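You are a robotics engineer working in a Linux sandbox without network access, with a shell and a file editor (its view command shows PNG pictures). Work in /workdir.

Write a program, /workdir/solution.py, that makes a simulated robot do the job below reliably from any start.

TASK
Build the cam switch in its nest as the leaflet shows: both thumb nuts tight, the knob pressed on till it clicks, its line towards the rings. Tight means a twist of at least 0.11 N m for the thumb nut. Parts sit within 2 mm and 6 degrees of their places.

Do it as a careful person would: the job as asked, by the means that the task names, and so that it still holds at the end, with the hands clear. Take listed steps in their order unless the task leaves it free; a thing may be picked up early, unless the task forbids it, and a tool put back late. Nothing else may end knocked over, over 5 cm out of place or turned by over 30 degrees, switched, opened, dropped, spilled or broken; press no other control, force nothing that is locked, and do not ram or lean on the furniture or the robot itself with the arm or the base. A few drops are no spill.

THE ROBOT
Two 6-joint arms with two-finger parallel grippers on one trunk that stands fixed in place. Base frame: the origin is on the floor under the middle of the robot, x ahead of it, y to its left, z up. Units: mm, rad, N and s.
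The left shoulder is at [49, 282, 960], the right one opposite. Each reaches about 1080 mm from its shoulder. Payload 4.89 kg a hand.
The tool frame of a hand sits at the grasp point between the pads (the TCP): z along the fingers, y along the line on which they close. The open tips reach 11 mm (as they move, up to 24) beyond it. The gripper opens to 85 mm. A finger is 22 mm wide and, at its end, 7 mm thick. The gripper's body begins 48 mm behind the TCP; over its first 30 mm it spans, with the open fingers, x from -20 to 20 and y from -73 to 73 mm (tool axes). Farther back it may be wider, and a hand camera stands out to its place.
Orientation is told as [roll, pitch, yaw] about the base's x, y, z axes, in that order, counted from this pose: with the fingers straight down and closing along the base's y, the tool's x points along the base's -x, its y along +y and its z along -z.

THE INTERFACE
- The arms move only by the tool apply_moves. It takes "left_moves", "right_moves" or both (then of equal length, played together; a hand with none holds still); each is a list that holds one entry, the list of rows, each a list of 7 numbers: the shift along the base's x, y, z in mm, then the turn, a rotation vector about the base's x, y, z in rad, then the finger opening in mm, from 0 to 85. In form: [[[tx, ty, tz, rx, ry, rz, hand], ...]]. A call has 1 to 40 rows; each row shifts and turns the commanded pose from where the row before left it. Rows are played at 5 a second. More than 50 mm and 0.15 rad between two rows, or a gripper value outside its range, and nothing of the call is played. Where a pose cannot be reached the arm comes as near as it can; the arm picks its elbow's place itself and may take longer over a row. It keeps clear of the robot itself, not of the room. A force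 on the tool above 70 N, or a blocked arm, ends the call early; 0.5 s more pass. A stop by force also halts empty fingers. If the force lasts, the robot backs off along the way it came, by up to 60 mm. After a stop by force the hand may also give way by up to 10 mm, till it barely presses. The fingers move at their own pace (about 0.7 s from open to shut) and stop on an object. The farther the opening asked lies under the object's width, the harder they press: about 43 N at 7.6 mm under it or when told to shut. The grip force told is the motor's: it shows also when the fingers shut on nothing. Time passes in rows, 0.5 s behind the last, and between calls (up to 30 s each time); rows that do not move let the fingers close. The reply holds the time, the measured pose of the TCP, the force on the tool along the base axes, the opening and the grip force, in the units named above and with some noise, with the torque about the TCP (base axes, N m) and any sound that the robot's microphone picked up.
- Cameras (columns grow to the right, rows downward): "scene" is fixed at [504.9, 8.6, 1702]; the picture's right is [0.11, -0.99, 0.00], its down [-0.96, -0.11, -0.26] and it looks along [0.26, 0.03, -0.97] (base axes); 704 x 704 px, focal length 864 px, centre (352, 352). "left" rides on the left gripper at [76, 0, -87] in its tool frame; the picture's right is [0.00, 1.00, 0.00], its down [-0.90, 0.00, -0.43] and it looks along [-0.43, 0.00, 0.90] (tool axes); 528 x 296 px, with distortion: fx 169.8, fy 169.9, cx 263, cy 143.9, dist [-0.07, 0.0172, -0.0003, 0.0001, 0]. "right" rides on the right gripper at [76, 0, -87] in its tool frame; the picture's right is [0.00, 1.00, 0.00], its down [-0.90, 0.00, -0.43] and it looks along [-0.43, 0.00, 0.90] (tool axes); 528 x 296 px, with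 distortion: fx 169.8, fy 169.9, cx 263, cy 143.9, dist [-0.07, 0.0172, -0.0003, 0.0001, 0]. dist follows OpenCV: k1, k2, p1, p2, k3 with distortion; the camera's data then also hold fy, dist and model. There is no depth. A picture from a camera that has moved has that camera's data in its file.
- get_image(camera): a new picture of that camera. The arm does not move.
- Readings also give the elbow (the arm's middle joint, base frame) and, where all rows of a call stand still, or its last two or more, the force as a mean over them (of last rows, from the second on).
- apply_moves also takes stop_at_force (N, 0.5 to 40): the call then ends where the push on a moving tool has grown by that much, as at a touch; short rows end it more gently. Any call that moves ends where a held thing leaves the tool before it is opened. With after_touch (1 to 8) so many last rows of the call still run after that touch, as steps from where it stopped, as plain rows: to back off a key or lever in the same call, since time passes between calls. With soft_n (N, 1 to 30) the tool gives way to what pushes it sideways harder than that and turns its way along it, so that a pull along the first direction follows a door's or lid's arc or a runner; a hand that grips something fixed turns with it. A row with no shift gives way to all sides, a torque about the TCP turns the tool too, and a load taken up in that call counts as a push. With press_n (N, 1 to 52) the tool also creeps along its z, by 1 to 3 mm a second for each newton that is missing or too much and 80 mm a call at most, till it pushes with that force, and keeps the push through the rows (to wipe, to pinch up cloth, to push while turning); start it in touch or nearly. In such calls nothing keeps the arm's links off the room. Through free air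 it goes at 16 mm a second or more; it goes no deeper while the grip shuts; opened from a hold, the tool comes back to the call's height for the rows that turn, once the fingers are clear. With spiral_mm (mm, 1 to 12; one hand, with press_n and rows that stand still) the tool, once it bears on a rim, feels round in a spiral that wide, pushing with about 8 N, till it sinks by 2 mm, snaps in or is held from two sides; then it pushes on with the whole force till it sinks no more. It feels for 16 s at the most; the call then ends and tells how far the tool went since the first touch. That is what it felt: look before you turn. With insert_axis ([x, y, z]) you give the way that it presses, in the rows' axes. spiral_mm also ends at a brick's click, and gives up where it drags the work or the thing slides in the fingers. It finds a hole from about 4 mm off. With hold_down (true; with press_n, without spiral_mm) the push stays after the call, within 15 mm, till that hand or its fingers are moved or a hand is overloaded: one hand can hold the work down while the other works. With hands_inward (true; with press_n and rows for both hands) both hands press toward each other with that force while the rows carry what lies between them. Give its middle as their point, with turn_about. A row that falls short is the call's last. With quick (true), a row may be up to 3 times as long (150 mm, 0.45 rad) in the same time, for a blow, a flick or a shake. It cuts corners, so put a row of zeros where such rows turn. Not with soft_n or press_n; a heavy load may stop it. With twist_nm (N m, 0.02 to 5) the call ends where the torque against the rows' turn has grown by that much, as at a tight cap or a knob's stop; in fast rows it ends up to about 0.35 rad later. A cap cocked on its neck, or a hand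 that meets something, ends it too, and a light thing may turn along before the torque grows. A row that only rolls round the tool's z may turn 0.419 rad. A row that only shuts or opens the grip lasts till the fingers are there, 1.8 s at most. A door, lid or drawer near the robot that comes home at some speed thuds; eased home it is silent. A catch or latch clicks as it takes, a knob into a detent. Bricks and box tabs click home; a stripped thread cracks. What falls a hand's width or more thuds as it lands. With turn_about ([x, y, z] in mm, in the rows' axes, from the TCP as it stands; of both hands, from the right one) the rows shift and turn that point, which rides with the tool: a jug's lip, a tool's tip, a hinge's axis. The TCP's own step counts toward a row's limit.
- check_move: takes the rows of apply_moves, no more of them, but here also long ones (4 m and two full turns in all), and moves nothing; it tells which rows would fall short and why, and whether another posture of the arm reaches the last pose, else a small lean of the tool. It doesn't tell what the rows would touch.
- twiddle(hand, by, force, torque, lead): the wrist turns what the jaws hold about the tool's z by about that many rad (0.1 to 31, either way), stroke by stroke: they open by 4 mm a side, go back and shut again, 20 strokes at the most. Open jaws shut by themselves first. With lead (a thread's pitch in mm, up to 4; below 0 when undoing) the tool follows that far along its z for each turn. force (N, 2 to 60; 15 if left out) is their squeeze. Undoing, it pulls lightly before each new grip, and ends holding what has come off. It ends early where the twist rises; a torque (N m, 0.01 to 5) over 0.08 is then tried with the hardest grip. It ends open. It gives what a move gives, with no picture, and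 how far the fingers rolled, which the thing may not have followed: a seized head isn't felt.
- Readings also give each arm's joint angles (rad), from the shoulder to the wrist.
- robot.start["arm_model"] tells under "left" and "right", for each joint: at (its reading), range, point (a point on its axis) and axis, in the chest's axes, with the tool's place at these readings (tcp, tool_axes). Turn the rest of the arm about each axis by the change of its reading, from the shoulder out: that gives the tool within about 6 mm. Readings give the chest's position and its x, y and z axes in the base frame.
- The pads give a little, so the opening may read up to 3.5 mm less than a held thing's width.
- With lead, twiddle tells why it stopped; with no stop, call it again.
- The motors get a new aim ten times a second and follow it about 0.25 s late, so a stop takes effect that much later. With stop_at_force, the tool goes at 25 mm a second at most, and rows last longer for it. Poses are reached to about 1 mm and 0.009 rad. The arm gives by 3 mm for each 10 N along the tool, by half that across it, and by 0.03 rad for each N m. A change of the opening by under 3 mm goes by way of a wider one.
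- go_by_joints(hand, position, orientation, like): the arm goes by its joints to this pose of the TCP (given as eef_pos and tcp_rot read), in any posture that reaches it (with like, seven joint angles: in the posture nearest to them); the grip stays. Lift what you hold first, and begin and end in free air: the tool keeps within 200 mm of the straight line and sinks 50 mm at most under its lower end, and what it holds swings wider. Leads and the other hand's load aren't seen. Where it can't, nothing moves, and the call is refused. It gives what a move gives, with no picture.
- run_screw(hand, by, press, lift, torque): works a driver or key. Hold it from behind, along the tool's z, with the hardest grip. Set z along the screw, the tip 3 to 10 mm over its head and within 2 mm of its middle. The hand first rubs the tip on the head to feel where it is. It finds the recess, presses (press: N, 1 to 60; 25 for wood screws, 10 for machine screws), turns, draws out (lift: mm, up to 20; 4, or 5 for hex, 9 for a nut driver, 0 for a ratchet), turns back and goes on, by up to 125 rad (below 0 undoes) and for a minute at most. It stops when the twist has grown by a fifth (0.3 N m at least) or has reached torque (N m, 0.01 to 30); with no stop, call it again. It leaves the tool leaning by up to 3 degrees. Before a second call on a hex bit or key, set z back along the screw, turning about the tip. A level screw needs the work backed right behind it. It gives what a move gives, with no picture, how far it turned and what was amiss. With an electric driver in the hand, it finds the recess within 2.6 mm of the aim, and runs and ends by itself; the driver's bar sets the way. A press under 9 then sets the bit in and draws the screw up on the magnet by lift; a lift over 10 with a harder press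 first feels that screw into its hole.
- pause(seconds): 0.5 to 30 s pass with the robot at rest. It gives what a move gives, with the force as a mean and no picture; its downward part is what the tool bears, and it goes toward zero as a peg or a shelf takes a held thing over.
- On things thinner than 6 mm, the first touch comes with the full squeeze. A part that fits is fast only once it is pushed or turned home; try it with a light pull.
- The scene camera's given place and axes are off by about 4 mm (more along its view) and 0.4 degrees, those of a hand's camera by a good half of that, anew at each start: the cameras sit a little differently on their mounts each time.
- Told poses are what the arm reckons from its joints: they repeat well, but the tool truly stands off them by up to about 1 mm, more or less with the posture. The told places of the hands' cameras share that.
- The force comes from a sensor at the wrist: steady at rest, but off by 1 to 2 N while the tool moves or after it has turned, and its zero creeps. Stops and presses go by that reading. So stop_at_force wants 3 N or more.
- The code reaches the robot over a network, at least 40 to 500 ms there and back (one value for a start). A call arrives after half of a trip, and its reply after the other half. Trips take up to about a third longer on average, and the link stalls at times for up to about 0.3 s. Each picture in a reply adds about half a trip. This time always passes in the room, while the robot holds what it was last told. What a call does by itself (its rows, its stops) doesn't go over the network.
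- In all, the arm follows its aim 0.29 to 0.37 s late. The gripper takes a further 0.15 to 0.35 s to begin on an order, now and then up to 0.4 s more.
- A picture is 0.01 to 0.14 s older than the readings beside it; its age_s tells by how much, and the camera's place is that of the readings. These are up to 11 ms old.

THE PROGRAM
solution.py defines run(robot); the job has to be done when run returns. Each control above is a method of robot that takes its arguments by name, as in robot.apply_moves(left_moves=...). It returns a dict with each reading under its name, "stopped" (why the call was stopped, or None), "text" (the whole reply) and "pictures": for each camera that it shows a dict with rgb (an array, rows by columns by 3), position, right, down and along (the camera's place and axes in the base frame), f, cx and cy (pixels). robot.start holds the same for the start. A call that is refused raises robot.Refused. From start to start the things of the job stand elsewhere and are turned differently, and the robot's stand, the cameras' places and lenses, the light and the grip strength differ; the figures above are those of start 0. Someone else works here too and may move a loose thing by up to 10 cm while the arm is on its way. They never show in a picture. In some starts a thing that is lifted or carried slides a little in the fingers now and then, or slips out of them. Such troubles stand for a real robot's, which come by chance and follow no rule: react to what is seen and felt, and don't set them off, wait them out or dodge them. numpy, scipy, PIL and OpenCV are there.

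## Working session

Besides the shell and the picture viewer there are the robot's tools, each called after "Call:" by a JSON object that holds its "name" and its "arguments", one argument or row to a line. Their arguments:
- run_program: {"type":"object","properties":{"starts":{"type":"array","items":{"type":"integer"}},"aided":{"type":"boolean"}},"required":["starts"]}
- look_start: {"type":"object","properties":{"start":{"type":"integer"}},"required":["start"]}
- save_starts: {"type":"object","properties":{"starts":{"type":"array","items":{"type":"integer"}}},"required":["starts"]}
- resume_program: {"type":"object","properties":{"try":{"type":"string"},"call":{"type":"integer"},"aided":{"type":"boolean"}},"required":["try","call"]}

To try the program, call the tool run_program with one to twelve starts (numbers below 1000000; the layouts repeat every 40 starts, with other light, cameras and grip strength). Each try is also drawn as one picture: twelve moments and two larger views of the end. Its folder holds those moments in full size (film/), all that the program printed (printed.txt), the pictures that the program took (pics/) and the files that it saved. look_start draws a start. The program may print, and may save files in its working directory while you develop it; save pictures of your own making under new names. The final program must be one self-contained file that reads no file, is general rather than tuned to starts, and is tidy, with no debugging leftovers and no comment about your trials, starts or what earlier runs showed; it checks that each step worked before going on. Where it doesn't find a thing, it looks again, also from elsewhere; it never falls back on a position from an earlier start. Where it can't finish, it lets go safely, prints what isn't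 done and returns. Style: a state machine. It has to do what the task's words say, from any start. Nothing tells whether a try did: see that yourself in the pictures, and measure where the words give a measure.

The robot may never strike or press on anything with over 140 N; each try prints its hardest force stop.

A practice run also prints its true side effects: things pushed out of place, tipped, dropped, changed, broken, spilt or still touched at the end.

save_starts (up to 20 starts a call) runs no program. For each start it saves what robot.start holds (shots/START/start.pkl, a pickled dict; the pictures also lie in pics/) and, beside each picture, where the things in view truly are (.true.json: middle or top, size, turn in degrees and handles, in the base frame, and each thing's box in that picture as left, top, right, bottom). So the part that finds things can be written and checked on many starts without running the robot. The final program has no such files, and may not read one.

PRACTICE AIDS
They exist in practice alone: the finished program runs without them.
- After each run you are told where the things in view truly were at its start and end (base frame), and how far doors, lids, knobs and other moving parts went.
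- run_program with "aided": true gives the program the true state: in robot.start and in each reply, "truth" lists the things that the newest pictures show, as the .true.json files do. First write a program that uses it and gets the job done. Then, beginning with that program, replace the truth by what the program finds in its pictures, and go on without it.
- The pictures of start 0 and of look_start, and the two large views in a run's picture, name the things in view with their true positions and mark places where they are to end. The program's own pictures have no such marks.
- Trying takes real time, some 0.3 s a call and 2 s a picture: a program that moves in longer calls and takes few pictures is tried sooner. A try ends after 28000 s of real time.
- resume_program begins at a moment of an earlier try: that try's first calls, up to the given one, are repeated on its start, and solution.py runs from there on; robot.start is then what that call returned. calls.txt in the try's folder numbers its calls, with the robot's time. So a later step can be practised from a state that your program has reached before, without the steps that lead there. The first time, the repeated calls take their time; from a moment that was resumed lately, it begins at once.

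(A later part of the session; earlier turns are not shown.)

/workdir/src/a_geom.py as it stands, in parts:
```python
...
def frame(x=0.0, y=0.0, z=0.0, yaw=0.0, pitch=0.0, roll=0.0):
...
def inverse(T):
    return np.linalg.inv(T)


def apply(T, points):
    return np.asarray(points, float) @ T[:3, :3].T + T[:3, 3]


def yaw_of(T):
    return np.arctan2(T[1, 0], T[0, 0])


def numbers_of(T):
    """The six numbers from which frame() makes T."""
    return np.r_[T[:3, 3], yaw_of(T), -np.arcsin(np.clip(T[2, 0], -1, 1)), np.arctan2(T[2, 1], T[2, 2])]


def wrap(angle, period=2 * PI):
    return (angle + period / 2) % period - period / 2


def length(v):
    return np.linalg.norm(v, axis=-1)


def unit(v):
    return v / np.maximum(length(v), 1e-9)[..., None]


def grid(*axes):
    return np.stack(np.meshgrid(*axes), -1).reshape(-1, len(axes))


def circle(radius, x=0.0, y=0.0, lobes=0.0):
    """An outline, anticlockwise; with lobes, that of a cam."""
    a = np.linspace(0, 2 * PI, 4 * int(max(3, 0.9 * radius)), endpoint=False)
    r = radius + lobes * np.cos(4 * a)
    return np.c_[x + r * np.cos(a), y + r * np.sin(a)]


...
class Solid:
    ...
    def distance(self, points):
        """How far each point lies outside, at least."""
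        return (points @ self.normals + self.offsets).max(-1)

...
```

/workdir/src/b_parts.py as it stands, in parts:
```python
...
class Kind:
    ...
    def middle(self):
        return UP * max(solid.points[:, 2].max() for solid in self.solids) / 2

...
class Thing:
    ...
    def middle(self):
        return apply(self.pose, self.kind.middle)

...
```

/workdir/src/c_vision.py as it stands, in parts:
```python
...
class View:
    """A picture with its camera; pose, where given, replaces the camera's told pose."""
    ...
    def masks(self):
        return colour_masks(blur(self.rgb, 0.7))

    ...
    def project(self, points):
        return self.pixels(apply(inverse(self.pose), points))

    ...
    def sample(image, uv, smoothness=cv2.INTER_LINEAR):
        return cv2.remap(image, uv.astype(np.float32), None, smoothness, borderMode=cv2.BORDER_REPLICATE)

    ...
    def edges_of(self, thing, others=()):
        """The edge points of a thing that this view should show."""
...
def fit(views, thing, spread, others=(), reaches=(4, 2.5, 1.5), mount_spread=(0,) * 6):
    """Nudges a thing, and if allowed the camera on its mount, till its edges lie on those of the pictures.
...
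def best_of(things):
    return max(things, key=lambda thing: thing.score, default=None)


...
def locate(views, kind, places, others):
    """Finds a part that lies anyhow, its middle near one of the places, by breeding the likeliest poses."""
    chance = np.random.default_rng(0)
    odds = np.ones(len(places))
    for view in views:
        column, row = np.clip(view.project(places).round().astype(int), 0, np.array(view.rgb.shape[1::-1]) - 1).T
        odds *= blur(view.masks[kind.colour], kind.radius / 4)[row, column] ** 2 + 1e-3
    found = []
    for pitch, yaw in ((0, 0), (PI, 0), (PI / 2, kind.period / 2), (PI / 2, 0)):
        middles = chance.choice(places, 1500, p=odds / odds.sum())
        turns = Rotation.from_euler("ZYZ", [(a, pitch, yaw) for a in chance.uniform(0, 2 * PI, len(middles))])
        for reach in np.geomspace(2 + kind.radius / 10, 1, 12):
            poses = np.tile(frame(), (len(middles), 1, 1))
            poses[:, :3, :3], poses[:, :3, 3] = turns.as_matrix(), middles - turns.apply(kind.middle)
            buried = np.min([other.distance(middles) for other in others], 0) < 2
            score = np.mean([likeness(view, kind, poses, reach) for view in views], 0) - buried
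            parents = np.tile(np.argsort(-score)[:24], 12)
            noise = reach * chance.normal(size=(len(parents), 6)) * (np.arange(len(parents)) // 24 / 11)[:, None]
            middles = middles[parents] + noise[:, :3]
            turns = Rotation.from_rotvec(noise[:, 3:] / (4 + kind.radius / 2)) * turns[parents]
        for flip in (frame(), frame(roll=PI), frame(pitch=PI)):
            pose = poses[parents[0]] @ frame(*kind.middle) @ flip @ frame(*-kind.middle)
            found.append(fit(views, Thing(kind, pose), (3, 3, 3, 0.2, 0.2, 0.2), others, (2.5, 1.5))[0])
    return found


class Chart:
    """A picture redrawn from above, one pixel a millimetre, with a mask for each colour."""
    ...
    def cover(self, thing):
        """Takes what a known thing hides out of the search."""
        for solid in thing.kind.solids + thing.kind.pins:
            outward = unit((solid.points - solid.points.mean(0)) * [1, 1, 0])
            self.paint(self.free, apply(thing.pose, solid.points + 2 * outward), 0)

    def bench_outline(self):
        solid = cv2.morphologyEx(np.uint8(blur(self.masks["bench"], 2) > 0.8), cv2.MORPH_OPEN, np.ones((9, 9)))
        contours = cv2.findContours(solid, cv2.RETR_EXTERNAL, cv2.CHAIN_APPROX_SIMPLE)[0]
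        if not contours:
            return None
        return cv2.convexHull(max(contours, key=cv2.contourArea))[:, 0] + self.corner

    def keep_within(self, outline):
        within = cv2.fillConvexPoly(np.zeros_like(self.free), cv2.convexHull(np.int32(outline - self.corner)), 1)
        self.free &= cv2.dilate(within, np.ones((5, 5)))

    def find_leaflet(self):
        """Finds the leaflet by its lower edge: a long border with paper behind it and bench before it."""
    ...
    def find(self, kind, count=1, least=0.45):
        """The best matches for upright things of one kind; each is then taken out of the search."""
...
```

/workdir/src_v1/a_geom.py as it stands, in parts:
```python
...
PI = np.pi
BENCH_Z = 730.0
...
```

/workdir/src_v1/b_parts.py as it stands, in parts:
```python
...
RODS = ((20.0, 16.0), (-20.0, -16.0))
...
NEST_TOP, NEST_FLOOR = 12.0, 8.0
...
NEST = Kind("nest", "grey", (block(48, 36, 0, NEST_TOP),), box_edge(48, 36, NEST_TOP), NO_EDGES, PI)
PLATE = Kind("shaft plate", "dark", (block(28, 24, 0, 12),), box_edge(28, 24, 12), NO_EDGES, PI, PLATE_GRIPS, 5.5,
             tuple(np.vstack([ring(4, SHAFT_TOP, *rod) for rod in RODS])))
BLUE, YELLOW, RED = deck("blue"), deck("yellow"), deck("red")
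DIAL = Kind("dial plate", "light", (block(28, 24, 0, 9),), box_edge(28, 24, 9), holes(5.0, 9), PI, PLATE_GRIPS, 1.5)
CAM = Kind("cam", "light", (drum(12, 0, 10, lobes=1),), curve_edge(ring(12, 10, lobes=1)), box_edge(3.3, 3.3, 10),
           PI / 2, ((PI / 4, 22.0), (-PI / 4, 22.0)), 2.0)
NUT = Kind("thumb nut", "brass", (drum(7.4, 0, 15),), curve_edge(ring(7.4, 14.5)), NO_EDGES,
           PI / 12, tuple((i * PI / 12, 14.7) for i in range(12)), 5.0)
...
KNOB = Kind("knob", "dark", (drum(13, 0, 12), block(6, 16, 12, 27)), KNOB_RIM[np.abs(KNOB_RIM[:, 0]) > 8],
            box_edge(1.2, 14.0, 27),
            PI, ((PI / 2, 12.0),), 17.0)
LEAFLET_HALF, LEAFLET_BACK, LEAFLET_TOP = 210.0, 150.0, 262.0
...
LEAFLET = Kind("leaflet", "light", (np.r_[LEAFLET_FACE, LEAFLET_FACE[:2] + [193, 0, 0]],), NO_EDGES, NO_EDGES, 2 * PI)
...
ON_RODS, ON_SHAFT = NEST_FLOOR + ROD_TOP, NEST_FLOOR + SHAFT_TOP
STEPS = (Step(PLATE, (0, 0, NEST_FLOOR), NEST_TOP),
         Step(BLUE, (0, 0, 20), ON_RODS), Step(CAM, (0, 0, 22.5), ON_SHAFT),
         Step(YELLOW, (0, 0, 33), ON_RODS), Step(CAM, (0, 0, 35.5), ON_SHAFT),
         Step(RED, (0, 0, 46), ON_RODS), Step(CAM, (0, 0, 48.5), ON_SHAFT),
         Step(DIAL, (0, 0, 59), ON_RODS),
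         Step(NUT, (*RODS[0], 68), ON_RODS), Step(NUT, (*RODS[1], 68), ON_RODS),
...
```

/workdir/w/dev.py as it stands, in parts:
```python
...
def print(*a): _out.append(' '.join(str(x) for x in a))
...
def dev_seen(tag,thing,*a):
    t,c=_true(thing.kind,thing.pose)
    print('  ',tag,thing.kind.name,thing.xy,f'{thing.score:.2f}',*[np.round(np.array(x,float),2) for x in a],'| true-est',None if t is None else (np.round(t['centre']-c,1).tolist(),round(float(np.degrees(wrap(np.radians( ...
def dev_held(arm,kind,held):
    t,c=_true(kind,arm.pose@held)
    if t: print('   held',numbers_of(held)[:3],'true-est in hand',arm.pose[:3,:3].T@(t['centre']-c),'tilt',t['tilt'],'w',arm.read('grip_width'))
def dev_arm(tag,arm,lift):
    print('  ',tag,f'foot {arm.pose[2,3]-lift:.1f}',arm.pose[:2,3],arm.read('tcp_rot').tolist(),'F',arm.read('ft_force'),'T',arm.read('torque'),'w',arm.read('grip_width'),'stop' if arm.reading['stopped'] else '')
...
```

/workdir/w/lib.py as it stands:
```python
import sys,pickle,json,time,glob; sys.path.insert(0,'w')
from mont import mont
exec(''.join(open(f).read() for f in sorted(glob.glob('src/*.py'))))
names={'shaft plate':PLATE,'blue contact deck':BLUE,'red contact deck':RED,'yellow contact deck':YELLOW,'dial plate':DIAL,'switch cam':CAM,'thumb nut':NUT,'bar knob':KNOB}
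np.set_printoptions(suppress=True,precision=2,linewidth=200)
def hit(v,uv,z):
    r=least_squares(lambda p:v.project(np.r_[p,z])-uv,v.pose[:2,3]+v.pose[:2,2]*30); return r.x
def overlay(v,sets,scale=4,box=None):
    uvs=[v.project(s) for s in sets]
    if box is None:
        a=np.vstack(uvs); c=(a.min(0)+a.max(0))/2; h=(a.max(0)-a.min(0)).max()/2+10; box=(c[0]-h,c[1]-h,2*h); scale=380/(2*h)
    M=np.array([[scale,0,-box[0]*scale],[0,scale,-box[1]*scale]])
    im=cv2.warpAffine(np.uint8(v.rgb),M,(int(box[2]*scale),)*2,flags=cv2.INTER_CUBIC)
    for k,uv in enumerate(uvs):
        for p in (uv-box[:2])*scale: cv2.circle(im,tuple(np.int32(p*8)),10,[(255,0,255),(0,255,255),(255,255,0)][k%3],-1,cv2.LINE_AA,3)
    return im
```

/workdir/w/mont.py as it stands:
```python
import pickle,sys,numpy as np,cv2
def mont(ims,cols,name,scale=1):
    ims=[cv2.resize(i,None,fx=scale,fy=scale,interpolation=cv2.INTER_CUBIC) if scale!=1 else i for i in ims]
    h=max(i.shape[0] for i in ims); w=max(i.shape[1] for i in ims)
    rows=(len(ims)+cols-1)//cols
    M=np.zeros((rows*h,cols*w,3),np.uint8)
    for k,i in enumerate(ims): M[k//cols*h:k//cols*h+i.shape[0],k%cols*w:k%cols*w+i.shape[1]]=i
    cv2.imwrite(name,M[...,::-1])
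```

```bash
cd /workdir && cat > src/d_arm.py <<'E'
# -------------------------------------------------------------------- arms
# A hand's frame sits at the TCP, with z up the hand, y along the closing line and the camera
# towards -x. A stance is the six numbers of that frame, its yaw not wrapped.

class Mishap(Exception):
    """Something went otherwise than planned."""


def stance(x, y, z, yaw=0.0, pitch=0.0, roll=0.0):
    return np.array([x, y, z, yaw, pitch, roll], float)


def at_height(place, z):
    return np.r_[place[:2], z, place[3:]]


def tip_reach(opening):
    """How far the finger tips stand beyond the TCP."""
    return np.sqrt(57.5 ** 2 - (opening / 2 - 5.5) ** 2) - 33.0


HAND_BALLS = ((0, 0, 95, 42), (0, 0, 130, 45), (0, 0, 185, 48), (0, 0, 242, 66), (50, 0, 140, 30),
              (-82, 0, 100, 28), (-55, 0, 125, 25))
PAD_HALF = 11.0
LEAN_RANGE = (-0.6, 1.0)     # beyond it, the camera or the wrist meets the bench


def hand_shape(opening):
    """The fingers and the hand as balls: their middles and radii."""
    tip, pad = -tip_reach(opening), opening / 2
    outer = ((PAD_HALF, pad, tip), (PAD_HALF, pad + 7, tip), (9, pad + 13, tip + 8), (11, pad + 18, tip + 24),
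             (14, pad + 31, tip + 48), (14, 70, 68))
    inner = ((20, pad + 14, tip + 42), (20, pad, tip + 42), (20, 8, 68))
    profile = np.vstack([np.linspace(a, b, 3) for line in (outer, inner) for a, b in zip(line, line[1:])])
    fingers = (profile[:, None] * grid(np.linspace(-1, 1, 7), (-1, 1), (1,))).reshape(-1, 3)
    balls = np.vstack([np.c_[fingers, np.zeros(len(fingers))], HAND_BALLS])
    return balls[:, :3], balls[:, 3]


class Arm:
    def __init__(self, robot, side):
        self.robot, self.side = robot, side
        self.reading = robot.start
        self.opening = 85.0
        self.load = None         # width of what it should be holding
        self.sounds = ""
        self.camera = inverse(self.pose) @ View(robot.start["pictures"][side]).pose
        self.calibrated = False
        model = robot.start["arm_model"][side]
        point, axis = np.array(model["point"]), np.array(model["axis"])
        self.base = point[0] + robot.start["chest position"]
        self.span = sum(length(np.cross(point[b] - point[a], axis[1])) for a, b in ((1, 3), (3, 4)))
        self.sidestep = (point[5] - point[0]) @ axis[1]
        self.wrist = abs((point[6] - point[5]) @ axis[5])
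        self.tool = abs((model["tcp"] - point[5]) @ axis[6])
        self.rest = stance(430, self.base[1] * 1.12, BENCH_Z + 250)
        self.take_stock()

    def read(self, name):
        return np.array(self.reading[f"{self.side}_{name}"], float)

    @property
    def pose(self):
        return frame(*self.read("eef_pos"), *self.read("tcp_rot")[::-1])

    @property
    def measured(self):
        return self.stance_of(self.pose)

    def take_stock(self):
        """After a call that moved the arm by itself, the readings are all that is known of its aim."""
        self.stance, self.aim, self.agreed = self.measured, self.measured, 1

    def heading(self, xy):
        """Direction of the arm's plane with the wrist over xy."""
        d = np.asarray(xy)[:2] - self.base[:2]
        return np.arctan2(d[1], d[0]) - np.arcsin(np.clip(self.sidestep / length(d), -1, 1))

    def stance_of(self, pose):
        """The stance for a pose, its yaw counted from the middle of the wrist's range."""
        place = numbers_of(pose)
        heading = self.heading(place)
        place[3] = heading + wrap(place[3] - heading)
        return place

    def stretch(self, place):
        """The share of the arm's span that a stance takes; over 1 it is out of reach."""
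        ahead, side, up = frame(*place)[:3, :3].T
        top = place[:3] + self.tool * up
        heading = self.heading(top)
        across = np.array([-np.sin(heading), np.cos(heading), 0.0])
        link = unit(np.cross(across, up))
        wrist = top - self.wrist * link - self.sidestep * across
        twist = max(abs(np.arctan2(side @ link, ahead @ link)), abs(place[3] - heading))
        return length(wrist - self.base) / self.span if twist < 2.8 and wrist[2] > BENCH_Z + 145 else np.inf

    def look(self):
        picture = self.robot.get_image(camera=self.side)["pictures"][self.side]
        return View(picture, self.pose @ self.camera, lowest_row=165)

    def call(self, control, **arguments):
        """Runs a control and tells why it stopped early, or None."""
        self.reading = getattr(self.robot, control)(**arguments)
        self.sounds += str(self.reading.get("heard") or "")
        if self.load is not None and not self.load - 4.0 < self.read("grip_width") < self.load + 2.5:
            self.load = None
            self.take_stock()
            raise Mishap(f"the {self.side} hand does not hold its part: it is {self.read('grip_width')} mm open")
        return self.reading["stopped"]

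    def move(self, *places, pace=40.0, rest=0, free=True, **options):
        """Goes through the stances; tells whether a stop that the options ask for ended it."""
        path, last = [], self.stance
        for place in places or [last]:
            steps = int(np.ceil(max(1, length((place - last)[:3]) / pace, np.abs(place - last)[3:].sum() / 0.13)))
            path += list(np.linspace(last, place, steps + 1)[1:])
            last = place
        path += [last] * rest
        for first in range(0, len(path), 40):
            leg = [self.aim] + path[first:first + 40]
            rows = [[*(b - a)[:3], *Rotation.from_matrix(frame(*b)[:3, :3] @ frame(*a)[:3, :3].T).as_rotvec(),
                     self.opening] for a, b in zip(leg, leg[1:])]
            stopped = self.call("apply_moves", **{self.side + "_moves": [np.array(rows).tolist()]}, **options)
            self.stance, self.aim = leg[-1].copy(), leg[-1].copy()
            if stopped and "on the row's line" in stopped and length((leg[-1] - leg[1])[:2]) < 0.01:
                self.stance[2] = self.aim[2] = self.pose[2, 3]
            elif stopped or "press_n" in options:
                self.take_stock()
            elif free:
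                self.agreed = min(self.agreed + 1, 5)
                self.aim += (self.measured - self.aim) / self.agreed
            if stopped and not options:
                raise Mishap(stopped)
            if stopped:
                return True
        return False

    def rise(self, z, **options):
        return self.move(at_height(self.stance, z), **options)

    def feel(self, z, force=5.0, pace=1.0):
        """Sinks to z, or till it meets something; tells whether it did."""
        return z < self.stance[2] and self.rise(z, pace=pace, free=False, stop_at_force=force)

    def grip(self, opening, load=None):
        self.opening, self.load = float(opening), load
        if self.call("apply_moves", **{self.side + "_moves": [[[0.0] * 6 + [self.opening]]]}):
            self.take_stock()

    def twiddle(self, by, **options):
        """Turns the nut in its fingers; tells how far, and why it stopped."""
        self.opening, self.load = NUT.grips[0].width + 12, None
        stopped = self.call("twiddle", hand=self.side, by=by, lead=float(np.copysign(THREAD_PITCH, by)), **options)
        self.take_stock()
        return self.reading.get("fingers rolled", 0.0), stopped


E
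cat > src/e_bench.py <<'E'
# --------------------------------------------------------------- the bench

@dataclass
class Grasp:
    arm: Arm
    part: Thing
    place: np.ndarray
    width: float
    opening: float
    pitch: float             # of the hand, for setting the part down
    exact: bool              # upright and in the middle, as fitting needs it
    cost: float


DETOUR, NO_GAIN = 10.0, 100.0    # costs of a grasp that is not exact, and of one that leaves the part as it lies


def hold(part, grip, flip, lean, shift):
    """The hand's pose for a grip on a part as it lies, the pitch that sets it down more upright, and a cost."""
    kind = part.kind
    face = part.pose @ frame(yaw=grip.yaw + flip)
    roll = np.arcsin(np.clip(face[2, 1], -1, 1))
    if abs(roll) > 0.6:
        return None
    level = frame(*apply(face, grip.points.mean(0)), np.arctan2(-face[0, 1], face[1, 1]), 0, roll)
    lying = inverse(level) @ part.pose
    tilt = np.arctan2(lying[0, 2], lying[2, 2])
    foot = apply(lying, kind.points)[:, 2].min()
    tips = foot + kind.grip_z if abs(tilt) < 0.5 else max(foot + 1.5, -14)
    pad = level @ frame(shift, 0, tips + (PAD_HALF - 1) * abs(np.sin(lean)), 0, lean)

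    # A part rights itself from a small tilt; one on its head goes by way of its side.
    wanted, slack = (lean - tilt, 0.45) if abs(tilt) < 2.3 else (lean - wrap(tilt - PI) - np.copysign(PI / 2, lean), 0.05)
    pitch = np.clip(wanted, *LEAN_RANGE)
    cost = 30 * abs(pitch - wanted) + 20 * abs(roll)
    if abs(pitch - wanted) > slack:
        pitch, cost = lean, NO_GAIN
    standing = frame(pitch=pitch) @ inverse(pad) @ part.pose
    overhang = apply(standing, kind.points)[:, 2].min() + (PAD_HALF - 1) * abs(np.sin(pitch))
    pad = pad @ frame(z=max(overhang + 0.5, 0) / np.cos(pitch))
    across, _, up = apply(inverse(pad) @ face, grip.points).T
    depth = np.minimum(up, PAD_HALF - np.abs(across)).max()
    return (pad @ frame(z=tip_reach(grip.width)), pitch, cost + 15 / depth) if depth > 2.5 else None


class Bench:
    """What is known of the things on the bench, and where the hands fit between them."""

    def __init__(self, arms):
        self.arms, self.builder = arms, None
        self.z = BENCH_Z
        self.outline = self.nest = self.leaflet = None
        self.built, self.loose = [], []
        self.clutter = []        # what was taken for a part, or met where nothing should be
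        self.scene_error = np.zeros(3)

    # ---- what is where

    @property
    def fixed(self):
        return [thing for thing in (self.nest, self.leaflet) if thing] + self.built

    @property
    def wanted(self):
        return [step.kind for step in STEPS[len(self.built):]]

    @property
    def top(self):
        """How high the things stand, apart from the leaflet."""
        return max([self.z + 30] + [thing.points[:, 2].max() for thing in self.things(self.leaflet)])

    @property
    def safe_z(self):
        """The height at which an empty hand passes over them."""
        return max(self.top, self.z + ON_SHAFT) + 38

    def things(self, but=None):
        return [thing for thing in self.fixed + self.loose if thing is not but]

    def seated(self, step):
        return Thing(step.kind, self.nest.pose @ frame(*step.seat))

    def stands(self, part):
        return part.tilt < 1e-3 and abs(part.pose[2, 3] - self.z) < 0.1

    def chart(self, view, middle, half):
        chart = Chart(view, middle, half, self.z)
        chart.keep_within(np.vstack([circle(1050, *arm.base[:2]) for arm in self.arms]))
        if self.outline is not None:
            chart.keep_within(self.outline)
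        for thing in self.fixed + self.clutter:
            chart.cover(thing)
        return chart

    def take_in(self, view):
        """Brings what is known up to date with a wide picture."""
        chart = self.chart(view, (750, 50), 520)
        first_sight = self.nest is None
        if first_sight and not self.find_fixtures(chart):
            return
        before, self.loose = self.loose, []
        for kind in (BLUE, YELLOW, RED, DIAL, PLATE, KNOB, CAM, NUT):
            unseen, seen = [part for part in before if part.kind is kind], []
            for found in chart.find(kind, self.wanted.count(kind)):
                found.sure = first_sight
                seen.append(next((part for part in unseen if length(part.xy - found.xy) < 9), found))
                unseen = [part for part in unseen if part not in seen]
            self.loose += (seen + unseen)[:self.wanted.count(kind)]

    def find_fixtures(self, chart):
        outline = chart.bench_outline()
        if outline is None:
            return False
        chart.keep_within(outline)
        leaflet = chart.find_leaflet()
        if leaflet is None:
            return False
        chart.cover(leaflet)
        for nest in chart.find(NEST):
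            self.outline, self.leaflet, self.nest = outline, leaflet, self.refine(chart.view, [nest])
            self.builder = min(self.arms, key=lambda arm: max(
                length(self.seated(step).xy - arm.base[:2]) for step in STEPS))
        return self.nest is not None

    def refine(self, view, guesses, others=()):
        """The best fit from the guesses of a standing thing, each also turned crosswise."""
        return best_of(fit([view], Thing(guess.kind, guess.pose @ frame(yaw=turn)), (5, 5, 0, 0.2, 0, 0), others)[0]
                       for guess in guesses for turn in (0, guess.kind.period / 2))

    def correct(self, nest):
        """Moves all that was seen from afar by as much as the nest has turned out to be off."""
        error = nest.middle - self.nest.middle
        for thing in self.things():
            thing.pose = frame(*error) @ thing.pose
        self.outline = self.outline + error[:2]
        self.scene_error += error
        self.nest, self.z = nest, nest.pose[2, 3]

    # ---- where a hand fits

    def clearance(self, places, opening, but=None):
        middles, radii = hand_shape(opening)
        points = np.array([apply(frame(*place), middles) for place in places])
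        return min([np.inf] + [(thing.distance(points) - radii).min() for thing in self.things(but)
                               if length(points[..., :2] - thing.xy).min() < thing.kind.radius + 80])

    def route(self, arm, place, z):
        """Stances that take a hand to a place at the height z or over it, drawn back where the way is not free."""
        start, end = (at_height(p, max(p[2], z)) for p in (arm.stance, place))
        routes = [[start, end]] + [[start, *(stance(p[0] - back, *p[1:4]) for p in (start, end)), end]
                                   for back in (0, 40, 80, 120, 180)]
        for route in routes:
            way = np.vstack([np.linspace(a, b, 12)[1:-1] for a, b in zip(route, route[1:])])
            if max(map(arm.stretch, way)) < 1 and self.clearance(way, arm.opening) > 2:
                return route + [place]
        return routes[0] + [place]

    def viewpoint(self, arm, xy, yaw, back=10.0, pitch=0.0, z=None):
        """The cost and the stance of the view of xy that comes nearest to a wish; back is the camera's distance."""
        z = z or self.safe_z
        changes = grid(np.arange(-8, 9) * 0.4, (0, 0.15, 0.35, -0.15, -0.3, -0.45), (0, -30, 30, 70, 110, 160),
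                       np.arange(0, max(self.safe_z - z, 0) + 20, 25))
        costs = np.abs(changes) @ (1.5, 3, 1 / 30, 1 / 50)
        for i in np.argsort(costs):
            turn, nod, farther, higher = changes[i]
            camera = apply(frame(0, 0, 0, yaw + turn, pitch + nod), arm.camera[:3, 3])
            over = apply(frame(*xy, 0, yaw + turn), [-back - farther, 0, 0]) - camera
            place = stance(*over[:2], z + higher, yaw + turn, pitch + nod)
            _, down, depth = apply(inverse(frame(*place) @ arm.camera), [*xy, self.z])
            both = place, at_height(place, max(place[2], self.safe_z))
            if (-0.62 < down / depth < 0.3 and place[4] >= LEAN_RANGE[0]
                    and max(map(arm.stretch, both)) < 0.995 and self.clearance(both, 85) > 6):
                return costs[i], place
        return np.inf, None

    def plan_grasp(self, part, arms, may_fit=True):
        """The cheapest grasp of a part, or None."""
        best = None
        leans = np.arange(LEAN_RANGE[0], LEAN_RANGE[1] + 0.01, 0.1).round(2)
        ways = sorted(product(leans, (0, -4, 4, -8, 8, -13, 13)), key=lambda way: 12 * abs(way[0]) + abs(way[1]) / 6)
        for (lean, shift), grip, flip in product(ways, part.kind.grips, (0, PI)):
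            true = may_fit and grip.true and lean == shift == 0 and part.tilt < 1e-3
            least = DETOUR * (not true) + 12 * abs(lean) + abs(shift) / 6 + 3 * (not grip.true)
            found = None if best and least > best.cost else hold(part, grip, flip, lean, shift)
            for arm in arms if found else ():
                place = arm.stance_of(found[0])
                cost = least + found[2] + 0.4 * abs(place[3] - arm.heading(place))
                if arm is not self.builder:
                    cost += 2 + DETOUR * true
                if best and cost > best.cost or max(map(arm.stretch, (place, at_height(place, self.safe_z)))) > 0.993:
                    continue
                for gap in (8.0, 5.0, 3.0, 2.0):
                    opening = grip.width + 2 * gap
                    room = min(gap, self.clearance([place + stance(0, 0, up) for up in (0, 15, 40)], opening, part))
                    if room > 0.3 and (best is None or cost + 8 / room < best.cost):
                        best = Grasp(arm, part, place, grip.width, opening, found[1],
                                     true and arm is self.builder, cost + 8 / room)
        return best

    def plan_setdown(self, grasp, held):
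        """The stance that stands a held part on a free spot where the builder can go on with it, or None."""
        arm, kind = grasp.arm, grasp.part.kind
        spots = grid(np.arange(450, 950, 15.0), np.arange(-400, 500, 15.0), [self.z + 2])
        margins = {LEAFLET: 50, NEST: 15}
        room = np.min([thing.distance(spots) - margins.get(thing.kind, 0) for thing in self.things() + self.clutter]
                      + [[cv2.pointPolygonTest(np.float32(self.outline), spot[:2], True) for spot in spots]], 0)
        room -= kind.radius
        cost = length(spots[:, :2] - arm.stance[:2]) + 15 * np.maximum(35 - room, 0)
        spots = [spots[i] for i in np.argsort(cost) if room[i] > 6
                 and self.builder.stretch(stance(*spots[i, :2], self.safe_z, self.builder.heading(spots[i]))) < 0.96]
        for spot, turn in product(spots[:20] + spots[20::15], (0, 1, -1, 2, -2, 3, -3, 4)):
            yaw = arm.stance[3] + arm.heading(spot) - arm.heading(arm.stance) + turn * PI / 4
            hanging = Thing(kind, frame(0, 0, 0, yaw, grasp.pitch) @ held)
            hand = frame(*(spot[:2] - hanging.xy), self.z - hanging.points[:, 2].min(), yaw, grasp.pitch)
            place = arm.stance_of(hand)
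            both = place, at_height(place, self.safe_z + 20)
            if max(map(arm.stretch, both)) > 0.99 or self.clearance(both, grasp.width + 16) < 4:
                continue
            if hanging.tilt < 0.5:
                return place
            sequel = self.plan_grasp(Thing(kind, hand @ held), [self.builder])
            if sequel and sequel.cost < NO_GAIN:
                return place
        return None


E
rm src/e_job.py; cat > src/f_job.py <<'E'
# ----------------------------------------------------------------- the job

PATIENCE = 14            # visits to one state within one step of the leaflet
NUT_TORQUE = 0.16        # asked for, to be safely over the task's 0.11
NUT_RUN = 25.0           # a nut that runs down its rod turns by more than this


class State(Enum):
    SURVEY = auto()      # look over the bench with the scene camera
    SEARCH = auto()      # look for what is missing with the hands' cameras
    CHOOSE = auto()      # pick the next part, and a hand and a grasp for it
    CALIBRATE = auto()   # measure a hand's camera against the nest
    STUDY = auto()       # find out how a doubtful part lies
    MEASURE = auto()     # measure a standing part from above
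    GRASP = auto()
    SHIFT = auto()       # stand the held part on a free spot
    INSPECT = auto()     # look at the held part, over its seat
    INSERT = auto()
    TIGHTEN = auto()
    PRESS = auto()
    VERIFY = auto()      # look whether the part sits
    RECOVER = auto()     # get clear after a mishap
    FINISH = auto()      # let go and take the hands away
    END = auto()


class Job:
    def __init__(self, robot):
        self.robot = robot
        self.arms = [Arm(robot, side) for side in ("left", "right")]
        self.bench = Bench(self.arms)
        self.arm = self.arms[0]  # the one at work
        self.doubtful = self.grasp = None
        self.held = None         # the held part's pose in the hand's frame
        self.fast = False        # the step's nut is tight, or its knob has clicked
        self.turned = 0.0
        self.visits = Counter()

    def run(self):
        state = State.SURVEY
        while state is not State.END:
            self.visits[state] += 1
            if self.visits[state] > PATIENCE:
                state = State.FINISH
            try:
                state = getattr(self, "do_" + state.name.lower())()
            except (Mishap, self.robot.Refused) as trouble:
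                print(f"{state.name.lower()}: {trouble}")
                state = State.END if self.visits[State.FINISH] > 2 else State.RECOVER
        missing = ", ".join(kind.name for kind in self.bench.wanted)
        print(f"Not done; still to be fitted: {missing}." if missing else "The cam switch is built.")

    @property
    def step(self):
        return STEPS[len(self.bench.built)]

    # ---- moving about

    @property
    def travel_z(self):
        if self.held is None:
            return self.bench.safe_z
        points = apply(self.held, self.grasp.part.kind.points)
        return self.bench.top + 14 + (-points[:, 2].min() if self.grasp.exact else length(points).max())

    def park(self, arm):
        if length((arm.stance - arm.rest)[:3]) > 5:
            arm.move(*self.bench.route(arm, arm.rest, self.travel_z), rest=1)

    def travel(self, place):
        for arm in self.arms:
            if arm is not self.arm:
                self.park(arm)
        self.arm.move(*self.bench.route(self.arm, place, self.travel_z), rest=1)
        error = self.arm.measured - place
        if length(error[:3]) > 6 or length(error[3:]) > 0.06:
            self.arm.take_stock()
            raise Mishap(f"the {self.arm.side} hand did not get where it was sent")

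    def look(self, xy, yaws, **wish):
        """Pictures of xy, one for each yaw of the hand for which there is a viewpoint."""
        views = []
        for yaw in yaws:
            place = self.bench.viewpoint(self.arm, xy, yaw, **wish)[1]
            if place is not None:
                self.arm.opening = 85.0
                self.travel(place)
                views.append(self.arm.look())
        return views

    def let_go(self, opening):
        self.arm.grip(opening)
        z, self.held = max(self.travel_z, self.bench.safe_z), None
        self.arm.rise(z, pace=25)

    # ---- deciding

    def work_with(self, arm, state):
        self.arm = arm
        return state if arm.calibrated else State.CALIBRATE

    def best_eye(self, xy):
        return min(self.arms, key=lambda arm: self.bench.viewpoint(arm, xy, arm.heading(xy) + 2, back=100)[0]
                   + (arm is not self.bench.builder))

    def off_seat(self, part):
        """How far a part is beside its seat, over it, and turned from it."""
        x, y, z, yaw, *_ = numbers_of(inverse(self.bench.seated(self.step).pose) @ part.pose)
        return np.hypot(x, y), z, 0.0 if part.kind is NUT else abs(wrap(yaw, part.kind.period))

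    def sits(self, part):
        beside, over, turned = self.off_seat(part)
        return beside < 2 and abs(over) < 2 and turned < 0.1 and (self.fast or part.kind not in (NUT, KNOB))

    def next_step(self):
        self.bench.built.append(self.bench.seated(self.step))
        self.bench.clutter = []
        self.fast, self.turned, self.visits = False, 0.0, Counter()
        return State.SURVEY if self.bench.wanted else State.FINISH

    # ---- states

    def do_survey(self):
        for arm in self.arms:
            self.park(arm)
        view = View(self.robot.get_image(camera="scene")["pictures"]["scene"])
        view.pose[:3, 3] += self.bench.scene_error
        self.bench.take_in(view)
        dev_loose(self.bench)  # DEV
        return State.CHOOSE

    def do_search(self):
        bench = self.bench
        if self.visits[State.SEARCH] > 6:
            return State.FINISH
        if bench.nest is None:
            self.arm = self.arms[self.visits[State.SEARCH] % 2]
            self.travel(stance(620, self.arm.base[1] / 4, bench.z + LEAFLET_TOP + 60))
            bench.take_in(self.arm.look())
            return State.SURVEY
        kind = self.step.kind
        if self.visits[State.SEARCH] % 2:
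            bench.loose.append(Thing(kind, bench.nest.pose, sure=False))
            return State.CHOOSE
        bench.clutter = []
        spots = [xy for xy in bench.nest.xy + grid(np.arange(-180, 200, 120), np.arange(-420, 450, 120))
                 if cv2.pointPolygonTest(np.float32(bench.outline), xy, False) > 0]
        for xy in sorted(spots, key=lambda xy: length(xy - bench.nest.xy)):
            self.arm = self.best_eye(xy)
            for view in self.look(xy, [self.arm.heading(xy)], back=40):
                chart = bench.chart(view, xy, 150)
                for part in bench.loose:
                    chart.cover(part)
                for part in chart.find(kind, least=0.4):
                    bench.loose.append(Thing(kind, part.pose, sure=False))
                    return State.CHOOSE
        return State.SURVEY

    def do_choose(self):
        bench = self.bench
        if not bench.wanted:
            return State.FINISH
        if bench.nest is None:
            return State.SEARCH
        if not bench.builder.calibrated:
            return self.work_with(bench.builder, State.CHOOSE)
        parts = [part for part in bench.loose if part.kind is self.step.kind]
        self.doubtful = next((part for part in parts if not part.sure), None)
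        if self.doubtful:
            return self.work_with(self.best_eye(self.doubtful.xy), State.STUDY)
        if len(parts) < bench.wanted.count(self.step.kind):
            return State.SEARCH
        parts = [part for part in parts if not bench.stands(part)] or parts
        plans = [bench.plan_grasp(part, self.arms) for part in parts]
        if not any(plans):
            plans = [bench.plan_grasp(other, self.arms, may_fit=False) for other in bench.loose
                     if other not in parts and other.distance(parts[0].points).min() < 30]
        if not any(plans):
            bench.loose.remove(parts[0])
            raise Mishap(f"no hand gets at the {self.step.kind.name}")
        self.grasp = min(filter(None, plans), key=lambda plan: plan.cost)
        return self.work_with(self.grasp.arm, State.MEASURE if bench.stands(self.grasp.part) else State.GRASP)

    def do_calibrate(self):
        arm, bench, nest = self.arm, self.bench, self.bench.nest
        heading = arm.heading(nest.xy)
        wishes = ((-2.6, 15), (-2.6, 90), (-1.5, 25), (0, 100), (0, 25), (1.5, 25), (2.6, 90), (2.6, 15))
        views = [view for turn, back in (wishes if arm is bench.builder else wishes[2:6])
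                 for view in self.look(nest.xy, [heading + turn], back=back)]
        spread = (0.5, 0.5, 0.5, 0, 0, 0)
        if arm is bench.builder:
            nest = best_of(bench.refine(view, [guess]) for view in views
                           for guess in Chart(view, nest.xy, 110, bench.z).find(NEST))
            if nest is None or nest.score < 0.6:
                self.bench = Bench(self.arms)
                raise Mishap("the nest is not where it seemed to be")
            nest.pose[2, 3] = self.touch_floor(nest) - NEST_FLOOR
            spread = (10, 10, 0, 0.1, 0, 0)
        nest, nudge = fit(views, nest, spread, bench.built, (9, 6, 4, 2.5, 1.5), (3, 3, 4, 0.005, 0.005, 0.005))
        print("   calibrated", arm.side, len(views), numbers_of(nudge) * [1, 1, 1, 1e3, 1e3, 1e3], nest.score, numbers_of(nest.pose))  # DEV
        if nest.score < 0.6 and self.visits[State.CALIBRATE] < 3:
            raise Mishap("the pictures of the nest do not agree")
        arm.camera, arm.calibrated = arm.camera @ nudge, True
        if arm is bench.builder:
            bench.correct(nest)
        return State.CHOOSE

    def touch_floor(self, nest):
        """The height of the nest's floor, felt with the finger tips."""
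        arm, bench = self.arm, self.bench
        arm.opening = 10.0
        z = bench.z + NEST_FLOOR + tip_reach(arm.opening)
        place = max((stance(*nest.xy, z, arm.heading(nest.xy) + turn) for turn in (1.6, 0.8, 0, -0.8)),
                    key=lambda place: min(bench.clearance([place], arm.opening, bench.nest), 25))
        self.travel(at_height(place, bench.safe_z))
        if arm.feel(z + 12, 10, 5) or not arm.feel(z - 12):
            raise Mishap("the nest's floor is not where it should be")
        return arm.pose[2, 3] - tip_reach(arm.opening) + 0.2

    def do_study(self):
        bench, guess, kind = self.bench, self.doubtful, self.doubtful.kind
        xy, half, wish = guess.xy, 20 + kind.radius / 2, dict(back=100, pitch=-0.35, z=bench.z + 2 * kind.radius + 38)
        if length(xy - bench.nest.xy) < 70:
            xy, half, wish = bench.nest.xy, 85, dict(back=85, z=bench.safe_z + 15)
        heading = self.arm.heading(xy)
        views = self.look(xy, heading + np.array([-2.35, -0.8, 0.8, 2.35]), **wish)
        bench.loose.remove(guess)
        others = [thing for thing in bench.things() if length(thing.xy - xy) < half + 60 + thing.kind.radius]
        places = grid(*(np.arange(-half, half, 2.5) + middle for middle in xy), bench.z + np.arange(4, 105, 2.5))
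        gaps = np.min([places[:, 2] - bench.z] + [thing.distance(places) for thing in others], 0)
        dev_study(views, kind, places[(gaps > 2) & (gaps < kind.radius + 2)], others)  # DEV
        part = locate(views, kind, places[(gaps > 2) & (gaps < kind.radius + 2)], others)
        if part is None:
            bench.clutter.append(guess)
            return State.SURVEY
        dev_seen("studied", part, part.middle[2], np.degrees(part.tilt))  # DEV
        beside, over, _ = self.off_seat(part)
        foot = self.step.seat[2] + over
        threaded = kind is not PLATE and beside < 4 and part.tilt < 0.3 and foot < self.step.entry - 1
        if part.tilt < 0.3 and self.sits(part) or threaded and kind is CAM:
            return self.next_step()
        if threaded:
            part.pose = frame(z=over) @ bench.seated(self.step).pose
        elif part.tilt < 0.03 + 2.5 / kind.radius and part.pose[2, 3] < bench.z + 2.5:
            part.pose = frame(*part.xy, bench.z, yaw_of(part.pose))
        bench.loose.append(part)
        return State.CHOOSE

    def do_measure(self):
        bench, part = self.bench, self.grasp.part
        for view in self.look(part.xy, [self.grasp.place[3]]):
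            found = bench.chart(view, part.xy, 110).find(part.kind, 3, 0.55)
            near = [guess for guess in found if length(guess.xy - part.xy) < 15]
            seen = bench.refine(view, near + [part], bench.things(part))
            dev_seen("measure", seen, len(near), seen.xy - part.xy)  # DEV
            if not near or seen.score < 0.6:
                break
            part.pose = seen.pose
            for other in bench.loose:
                if other is not part and bench.stands(other) and other.distance(part.points).min() < 40:
                    seen = bench.refine(view, [other], bench.things(other))
                    other.pose = seen.pose if seen.score > 0.7 else other.pose
            self.grasp = bench.plan_grasp(part, self.arms, part.kind is self.step.kind)
            return State.GRASP if self.grasp and self.grasp.arm is self.arm else State.CHOOSE
        bench.loose.remove(part)
        raise Mishap(f"the {part.kind.name} does not stand where it was seen")

    def do_grasp(self):
        arm, bench, grasp, part = self.arm, self.bench, self.grasp, self.grasp.part
        arm.opening = max(grasp.opening, 50.0)
        self.travel(at_height(grasp.place, self.travel_z))
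        hover = grasp.place + stance(0, 0, 35)
        if bench.clearance([hover], arm.opening) > 4:
            arm.move(hover, rest=1)
        bench.loose.remove(part)
        again = fit([arm.look()], part, (5, 5, 0, 0.2, 0, 0), bench.things())[0]
        dev_seen("again", again, again.xy - part.xy, grasp.place[3:], grasp.pitch, grasp.opening - grasp.width, grasp.exact, grasp.cost)  # DEV
        if again.score < 0.35 or length(again.xy - part.xy) > (2.5 if grasp.exact else 4):
            raise Mishap(f"the {part.kind.name} is no longer where it was measured")
        arm.grip(grasp.opening)
        if arm.feel(grasp.place[2], 8, 5) and arm.pose[2, 3] > grasp.place[2] + 2:
            raise Mishap(f"the fingers met something over the {part.kind.name}")
        self.held = inverse(frame(*arm.pose[:3, 3], *grasp.place[3:])) @ part.pose
        self.held[1, 3] -= apply(self.held, part.kind.middle)[1]
        arm.grip(0, grasp.width)
        print("   gripped", arm.read("grip_width"), arm.read("gripper_force"), arm.read("ft_force"), arm.pose[:3, 3] - grasp.place[:3])  # DEV
        if grasp.exact and not bench.stands(part):
            return State.INSERT
        dev_fault(self, "lift")  # DEV
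        arm.rise(self.travel_z, pace=25)
        return State.INSPECT if grasp.exact else State.SHIFT

    def do_shift(self):
        arm, bench, kind = self.arm, self.bench, self.grasp.part.kind
        place = bench.plan_setdown(self.grasp, self.held)
        if place is None:
            place = self.grasp.place
        self.travel(at_height(place, self.travel_z))
        arm.feel(place[2] + 12, 10, 5) or arm.feel(place[2] - 3)
        part = Thing(kind, arm.pose @ self.held)
        print("   set down", place, "gap", part.points[:, 2].min() - bench.z, arm.read("ft_force"))  # DEV
        if part.points[:, 2].min() > bench.z + 8.5 and not bench.clutter:
            bench.clutter.append(Thing(kind, frame(*part.xy, bench.z)))
            raise Mishap("the spot is not free")
        self.let_go(self.grasp.width + 16)
        bench.loose.append(Thing(kind, frame(*part.xy, bench.z, yaw_of(part.pose)), sure=self.grasp.part.tilt < 0.5))
        return State.CHOOSE

    def do_inspect(self):
        arm, kind = self.arm, self.step.kind
        seat = self.bench.seated(self.step).pose
        places = [arm.stance_of(seat @ frame(yaw=turn) @ inverse(self.held))
                  for turn in np.arange(0, 2 * PI - 0.01, kind.period)]
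        rods = yaw_of(seat) + np.arctan2(*RODS[0][::-1])
        place = min(places, key=lambda p: abs(p[3] - arm.heading(p)) + 4 * abs(wrap(p[3] - rods, PI)))
        dev_fault(self, "carry", place)  # DEV
        self.travel(at_height(place, self.travel_z))
        view, thought = arm.look(), arm.pose @ self.held
        seen = best_of(fit([view], Thing(kind, frame(z=-slide) @ thought), (0.2, 0.2, 4, 0.02, 0, 0))[0]
                       for slide in (0, 6))
        slide = thought[2, 3] - seen.pose[2, 3]
        dev_held(arm, kind, self.held, slide, seen.score)  # DEV
        askew = abs(slide) > 3 or seen.score < 0.4
        return State.SHIFT if askew and self.visits[State.INSPECT] < 3 else State.INSERT

    def do_insert(self):
        arm, step = self.arm, self.step
        lift = self.bench.z - self.held[2, 3]            # from a height of the part's foot to the TCP's
        goal = step.seat[2] - 2
        if step.kind is CAM:                             # the fingers do not fit into the deck's well
            goal = step.seat[2] + 12 - step.kind.grip_z
        arm.sounds = ""
        dev_fault(self, "insert")  # DEV
        legs = ((step.entry + 5, 10, 4), (step.entry - 3, 14, 1), (goal, 10, 2.5))
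        if step.kind is NUT:
            legs = legs[0], (goal, 4, 1)
        any(arm.feel(lift + foot, force, pace) for foot, force, pace in legs)
        dev_arm("down", arm, lift)  # DEV
        if arm.pose[2, 3] - lift > step.entry - 2.5 and self.visits[State.INSERT] > 1:
            arm.move(rest=4, press_n=10, spiral_mm=2.5)
            dev_arm("spiral", arm, lift)  # DEV
            arm.feel(lift + goal, *legs[-1][1:])
        foot = arm.pose[2, 3] - lift
        if foot > step.entry - 2.5:
            raise Mishap(f"the {step.kind.name} does not go on")
        if step.kind in (NUT, KNOB):
            return State.TIGHTEN if step.kind is NUT else State.PRESS
        if foot > goal + 4:
            arm.feel(lift + goal, 25)
            dev_arm("pushed", arm, lift)  # DEV
        self.let_go(self.grasp.width + 10)
        return State.VERIFY

    def do_tighten(self):
        arm, stopped = self.arm, None
        lift, self.held = self.bench.z - self.held[2, 3], None
        while not stopped and self.turned < 3 * NUT_RUN:
            dev_twist(self)  # DEV
            rolled, stopped = arm.twiddle(NUT_RUN, torque=NUT_TORQUE)
            dev_arm("twiddled", arm, lift)  # DEV
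            self.turned += max(rolled, 1.0)
        self.fast = stopped is not None and ("torque" in stopped or "hard" in stopped)
        dev_twisted(self)  # DEV
        arm.rise(self.travel_z, pace=25)
        return State.VERIFY

    def do_press(self):
        arm = self.arm
        for force in (25, 40, 50):
            arm.move(rest=8, press_n=force)
            dev_arm("pressed", arm, self.bench.z - self.held[2, 3])  # DEV
            self.fast = self.fast or "snap" in arm.sounds or "click" in arm.sounds
            if self.fast:
                break
        self.fast = self.fast or abs(self.off_seat(Thing(KNOB, arm.pose @ self.held))[1]) < 1
        self.let_go(self.grasp.width + 10)
        return State.VERIFY

    def do_verify(self):
        bench, seated = self.bench, self.bench.seated(self.step)
        z = max(bench.safe_z, seated.points[:, 2].max() + 38)
        views = [view for back in (76, 10) for view in self.look(seated.xy, [self.arm.stance[3]], back=back, z=z)]
        seen = fit(views, seated, (2, 2, 3, 0.05, 0, 0), bench.fixed)[0]
        dev_seen("seated", seen, self.off_seat(seen))  # DEV
        if seen.score < 0.5 or not self.sits(seen):
            raise Mishap(f"the {seen.kind.name} does not seem to sit")
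        return self.next_step()

    def do_recover(self):
        arm = self.arm
        if arm.load is None and self.held is not None:
            self.held = None
            arm.grip(self.grasp.opening)
        arm.rise(max(arm.stance[2], self.travel_z + 15), pace=25)
        return State.SURVEY if self.held is None else State.SHIFT

    def do_finish(self):
        self.visits[State.FINISH] += 1
        if self.arm.load is not None:
            self.do_shift()
        for arm in self.arms:
            self.park(arm)
        return State.END


def run(robot):
    Job(robot).run()
E
python3 - <<'E'
s=open('/workdir/src/c_vision.py').read()
s=s.replace('''    return found


class Chart''','''

    def evidence(part):
        return (part.score - 0.5) * sum(len(view.edges_of(part, others)) for view in views)

    def filled(part):
        body = (0.75 * part.points + 0.25 * part.middle)[None, :len(kind.solids[0].points)]
        return np.mean([view.sample(view.masks[kind.colour], view.project(body)) for view in views])

    dev_found(found, evidence, filled)  # DEV
    return max((part for part in found if part.score > 0.55 and filled(part) > 0.45), key=evidence, default=None)


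class Chart'''.replace('\n\n    def ev','\n    def ev',1))
s=s.replace("buried = np.min([other.distance(middles) for other in others], 0) < 2","buried = sum(other.distance(middles) < 2 for other in others)")
open('/workdir/src/c_vision.py','w').write(s)
E
cat > w/t_scene.py <<'E'
exec(open('w/lib.py').read())
class R: pass
for i in range(20):
    r=R(); r.start=pickle.load(open(f'shots/{i}/start.pkl','rb')); v=View(r.start['pictures']['scene'])
    T=json.load(open(f'shots/{i}/pics/000_scene.true.json'))['things']
    t0=time.time()
    b=Bench([Arm(r,s) for s in('left','right')]); b.take_in(v); n=b.nest
    msg=f'{i} nest {n.xy} {np.degrees(yaw_of(n.pose)):.0f} {n.score:.2f} leaf {b.leaflet.score:.2f} {time.time()-t0:.1f}s'; sc={}
    for t in T:
        if t['name'] not in names: continue
        k=names[t['name']]; p=np.array(t['centre'][:2])
        f=min([f for f in b.loose if f.kind is k],key=lambda f:length(f.xy-p),default=None)
        if f is None or length(f.xy-p)>22: msg+=f' MISS {k.name}'; continue
        e=np.degrees(wrap(yaw_of(f.pose)-np.radians(t['yaw']),k.period))
        sc[k.name[:3]]=min(sc.get(k.name[:3],9),round(f.score,2))
        if abs(e)>10: msg+=f' YAW {k.name} {e:.0f}'
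    print(msg,list(sc.values()))
    t0=time.time(); out=[]
    for st in STEPS:
        P=[(b.plan_grasp(p,b.arms),p) for p in b.loose if p.kind is st.kind]
        if P:
            g,p=min(P,key=lambda x:x[0].cost if x[0] else 999)
            out.append('NONE' if g is None else f'{g.cost:.0f}{"" if g.exact else g.arm.side[0]}{"" if g.opening-g.width==16 else "/%d"%(g.opening-g.width)}'); b.loose.remove(p)
        b.built.append(b.seated(st))
    print('    ',b.builder.side,out,f'{time.time()-t0:.1f}s', 'stretch',max(b.builder.stretch(stance(*b.seated(s).xy,b.z+140,0)) for s in STEPS).round(3))
E
python3 w/t_scene.py
```

```text
0 nest [814.83  44.25] 90 1.00 leaf 1.81 1.6s [0.88, 0.86, 0.87, 0.82, 0.9, 0.91, 0.92, 0.92]
     left ['3', '3', '3', '3', '15r', '3', '15r', '14l', '3', '17r', '3'] 1.9s stretch 0.944
1 nest [766.   -11.47] 90 1.00 leaf 1.92 1.8s [0.79, 0.84, 0.86, 0.75, 0.85, 0.9, 0.9, 0.86]
     right ['15l', '3', '3', '2', '3', '14l', '3', '3', '3', '3', '3'] 0.9s stretch 0.888
2 nest [824.46 -61.05] 90 1.00 leaf 1.79 1.5s [0.86, 0.82, 0.85, 0.8, 0.9, 0.9, 0.89, 0.81]
     right ['4', '14r', '3', '3', '3', '15l', '17r', '3', '3', '3', '3'] 1.2s stretch 0.925
3 nest [775.88  98.75] 90 1.00 leaf 1.80 1.5s YAW cam 10 [0.88, 0.8, 0.84, 0.82, 0.88, 0.88, 0.92, 0.92]
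     left ['3', '3', '3', '3', '3', '3', '14l', '3', '3', '3', '3'] 2.0s stretch 0.873
4 nest [722.56  98.24] 90 1.00 leaf 1.77 1.7s [0.91, 0.78, 0.87, 0.71, 0.84, 0.93, 0.63, 0.91]
     left ['4', '2', '3', '3', '3', '3', '3', '3', '3', '3', '3'] 0.6s stretch 0.815
5 nest [869.07  89.77] 90 1.00 leaf 1.86 1.4s [0.83, 0.86, 0.87, 0.82, 0.84, 0.91, 0.92, 0.83]
     left ['15r', '18l', '3', '3', '3', '2', '17r', '3', '3', '17r', '3'] 2.0s stretch 0.98
6 nest [818.07 -11.42] 90 1.00 leaf 1.82 1.6s [0.84, 0.77, 0.85, 0.81, 0.81, 0.92, 0.64, 0.8]
     right ['16l', '3', '3', '14l', '15r', '2', '19l', '3', '3', '3', '3'] 1.9s stretch 0.943
7 nest [771.01  44.05] 90 1.00 leaf 1.77 1.5s YAW cam -36 [0.85, 0.87, 0.51, 0.79, 0.9, 0.9, 0.93, 0.95]
     left ['4', '2', '3', '3', '3', '3', '14l', '3', '3', '14l', '15r'] 1.5s stretch 0.897
8 nest [871.56  45.4 ] 90 0.99 leaf 1.76 1.5s [0.85, 0.86, 0.8, 0.81, 0.91, 0.89, 0.93, 0.96]
     left ['3', '2', '3', '3', '3', '3', '14l', '15r', '3', '3', '3'] 1.2s stretch 1.005
9 nest [774.39 -52.32] 90 1.00 leaf 1.78 1.5s YAW yellow deck -87 [0.85, 0.84, 0.88, 0.69, 0.87, 0.9, 0.9, 0.78]
     right ['15r', '15l', '3', '2', '3', '3', '3', '3', '3', '3', '3'] 0.8s stretch 0.874
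10 nest [813.83  -7.04] 90 1.00 leaf 1.74 1.3s YAW cam 11 [0.86, 0.76, 0.85, 0.84, 0.84, 0.89, 0.9, 0.78]
     right ['15l', '15l', '3', '14l', '3', '3', '16r', '3', '3', '15r', '3'] 1.6s stretch 0.941
11 nest [866.08  88.63] 90 1.00 leaf 1.75 1.1s [0.84, 0.74, 0.87, 0.84, 0.85, 0.91, 0.91, 0.93]
     left ['3', '3', '3', '3', '15r', '3', '18r', '3', '3', '16r', '3'] 1.9s stretch 0.977
12 nest [817.47  -8.6 ] 90 0.99 leaf 1.85 1.6s YAW cam -19 [0.82, 0.85, 0.83, 0.78, 0.89, 0.89, 0.92, 0.73]
     right ['15l', '15l', '3', '3', '3', '14r', '3', '3', '3', '3', '3'] 0.9s stretch 0.944
13 nest [869.07  97.58] 90 1.00 leaf 1.81 1.4s [0.86, 0.83, 0.83, 0.83, 0.8, 0.88, 0.92, 0.85]
     left ['19l', '3', '15r', '2', '15r', '3', '18l', '3', '3', '3', '3'] 2.0s stretch 0.977
14 nest [708.56  93.86] 90 0.98 leaf 1.78 1.4s [0.83, 0.77, 0.82, 0.79, 0.86, 0.84, 0.92, 0.88]
     left ['3', '2', '3', '3', '3', '3', '3', '3', '3', '3', '3'] 0.7s stretch 0.802
15 nest [807.36 135.33] 90 1.00 leaf 1.77 1.1s [0.88, 0.86, 0.85, 0.86, 0.88, 0.89, 0.91, 0.88]
     left ['3', '3', '3', '2', '3', '2', '3', '3', '3', '3', '3'] 0.8s stretch 0.89
16 nest [768.12 -10.14] 90 1.00 leaf 1.76 1.6s MISS shaft plate MISS red deck [0.84, 0.87, 0.75, 0.89, 0.92, 0.88]
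     right ['15l', '3', '3', '3', '3', '3', '3', '3', '3', '3'] 0.8s stretch 0.891
17 nest [759.98  83.8 ] 90 1.00 leaf 1.83 1.4s [0.81, 0.8, 0.86, 0.56, 0.83, 0.87, 0.89, 0.8]
     left ['4', '3', '3', '3', '3', '3', '15r', '3', '3', '3', '3'] 0.9s stretch 0.863
18 nest [765.87  38.25] 90 1.00 leaf 1.76 1.6s [0.86, 0.85, 0.88, 0.79, 0.86, 0.91, 0.9, 0.86]
     left ['4', '3', '3', '2', '3', '3', '15r', '3', '3', '14l', '3'] 2.9s stretch 0.895
19 nest [874.16  -7.78] 90 0.78 leaf 1.71 1.2s [0.87, 0.8, 0.81, 0.7, 0.87, 0.89, 0.9, 0.85]
     right ['3', '2', '15l', '15l', '16r', '16l', '19r/6', '3', '3', '3', '3'] 3.5s stretch 1.007
```

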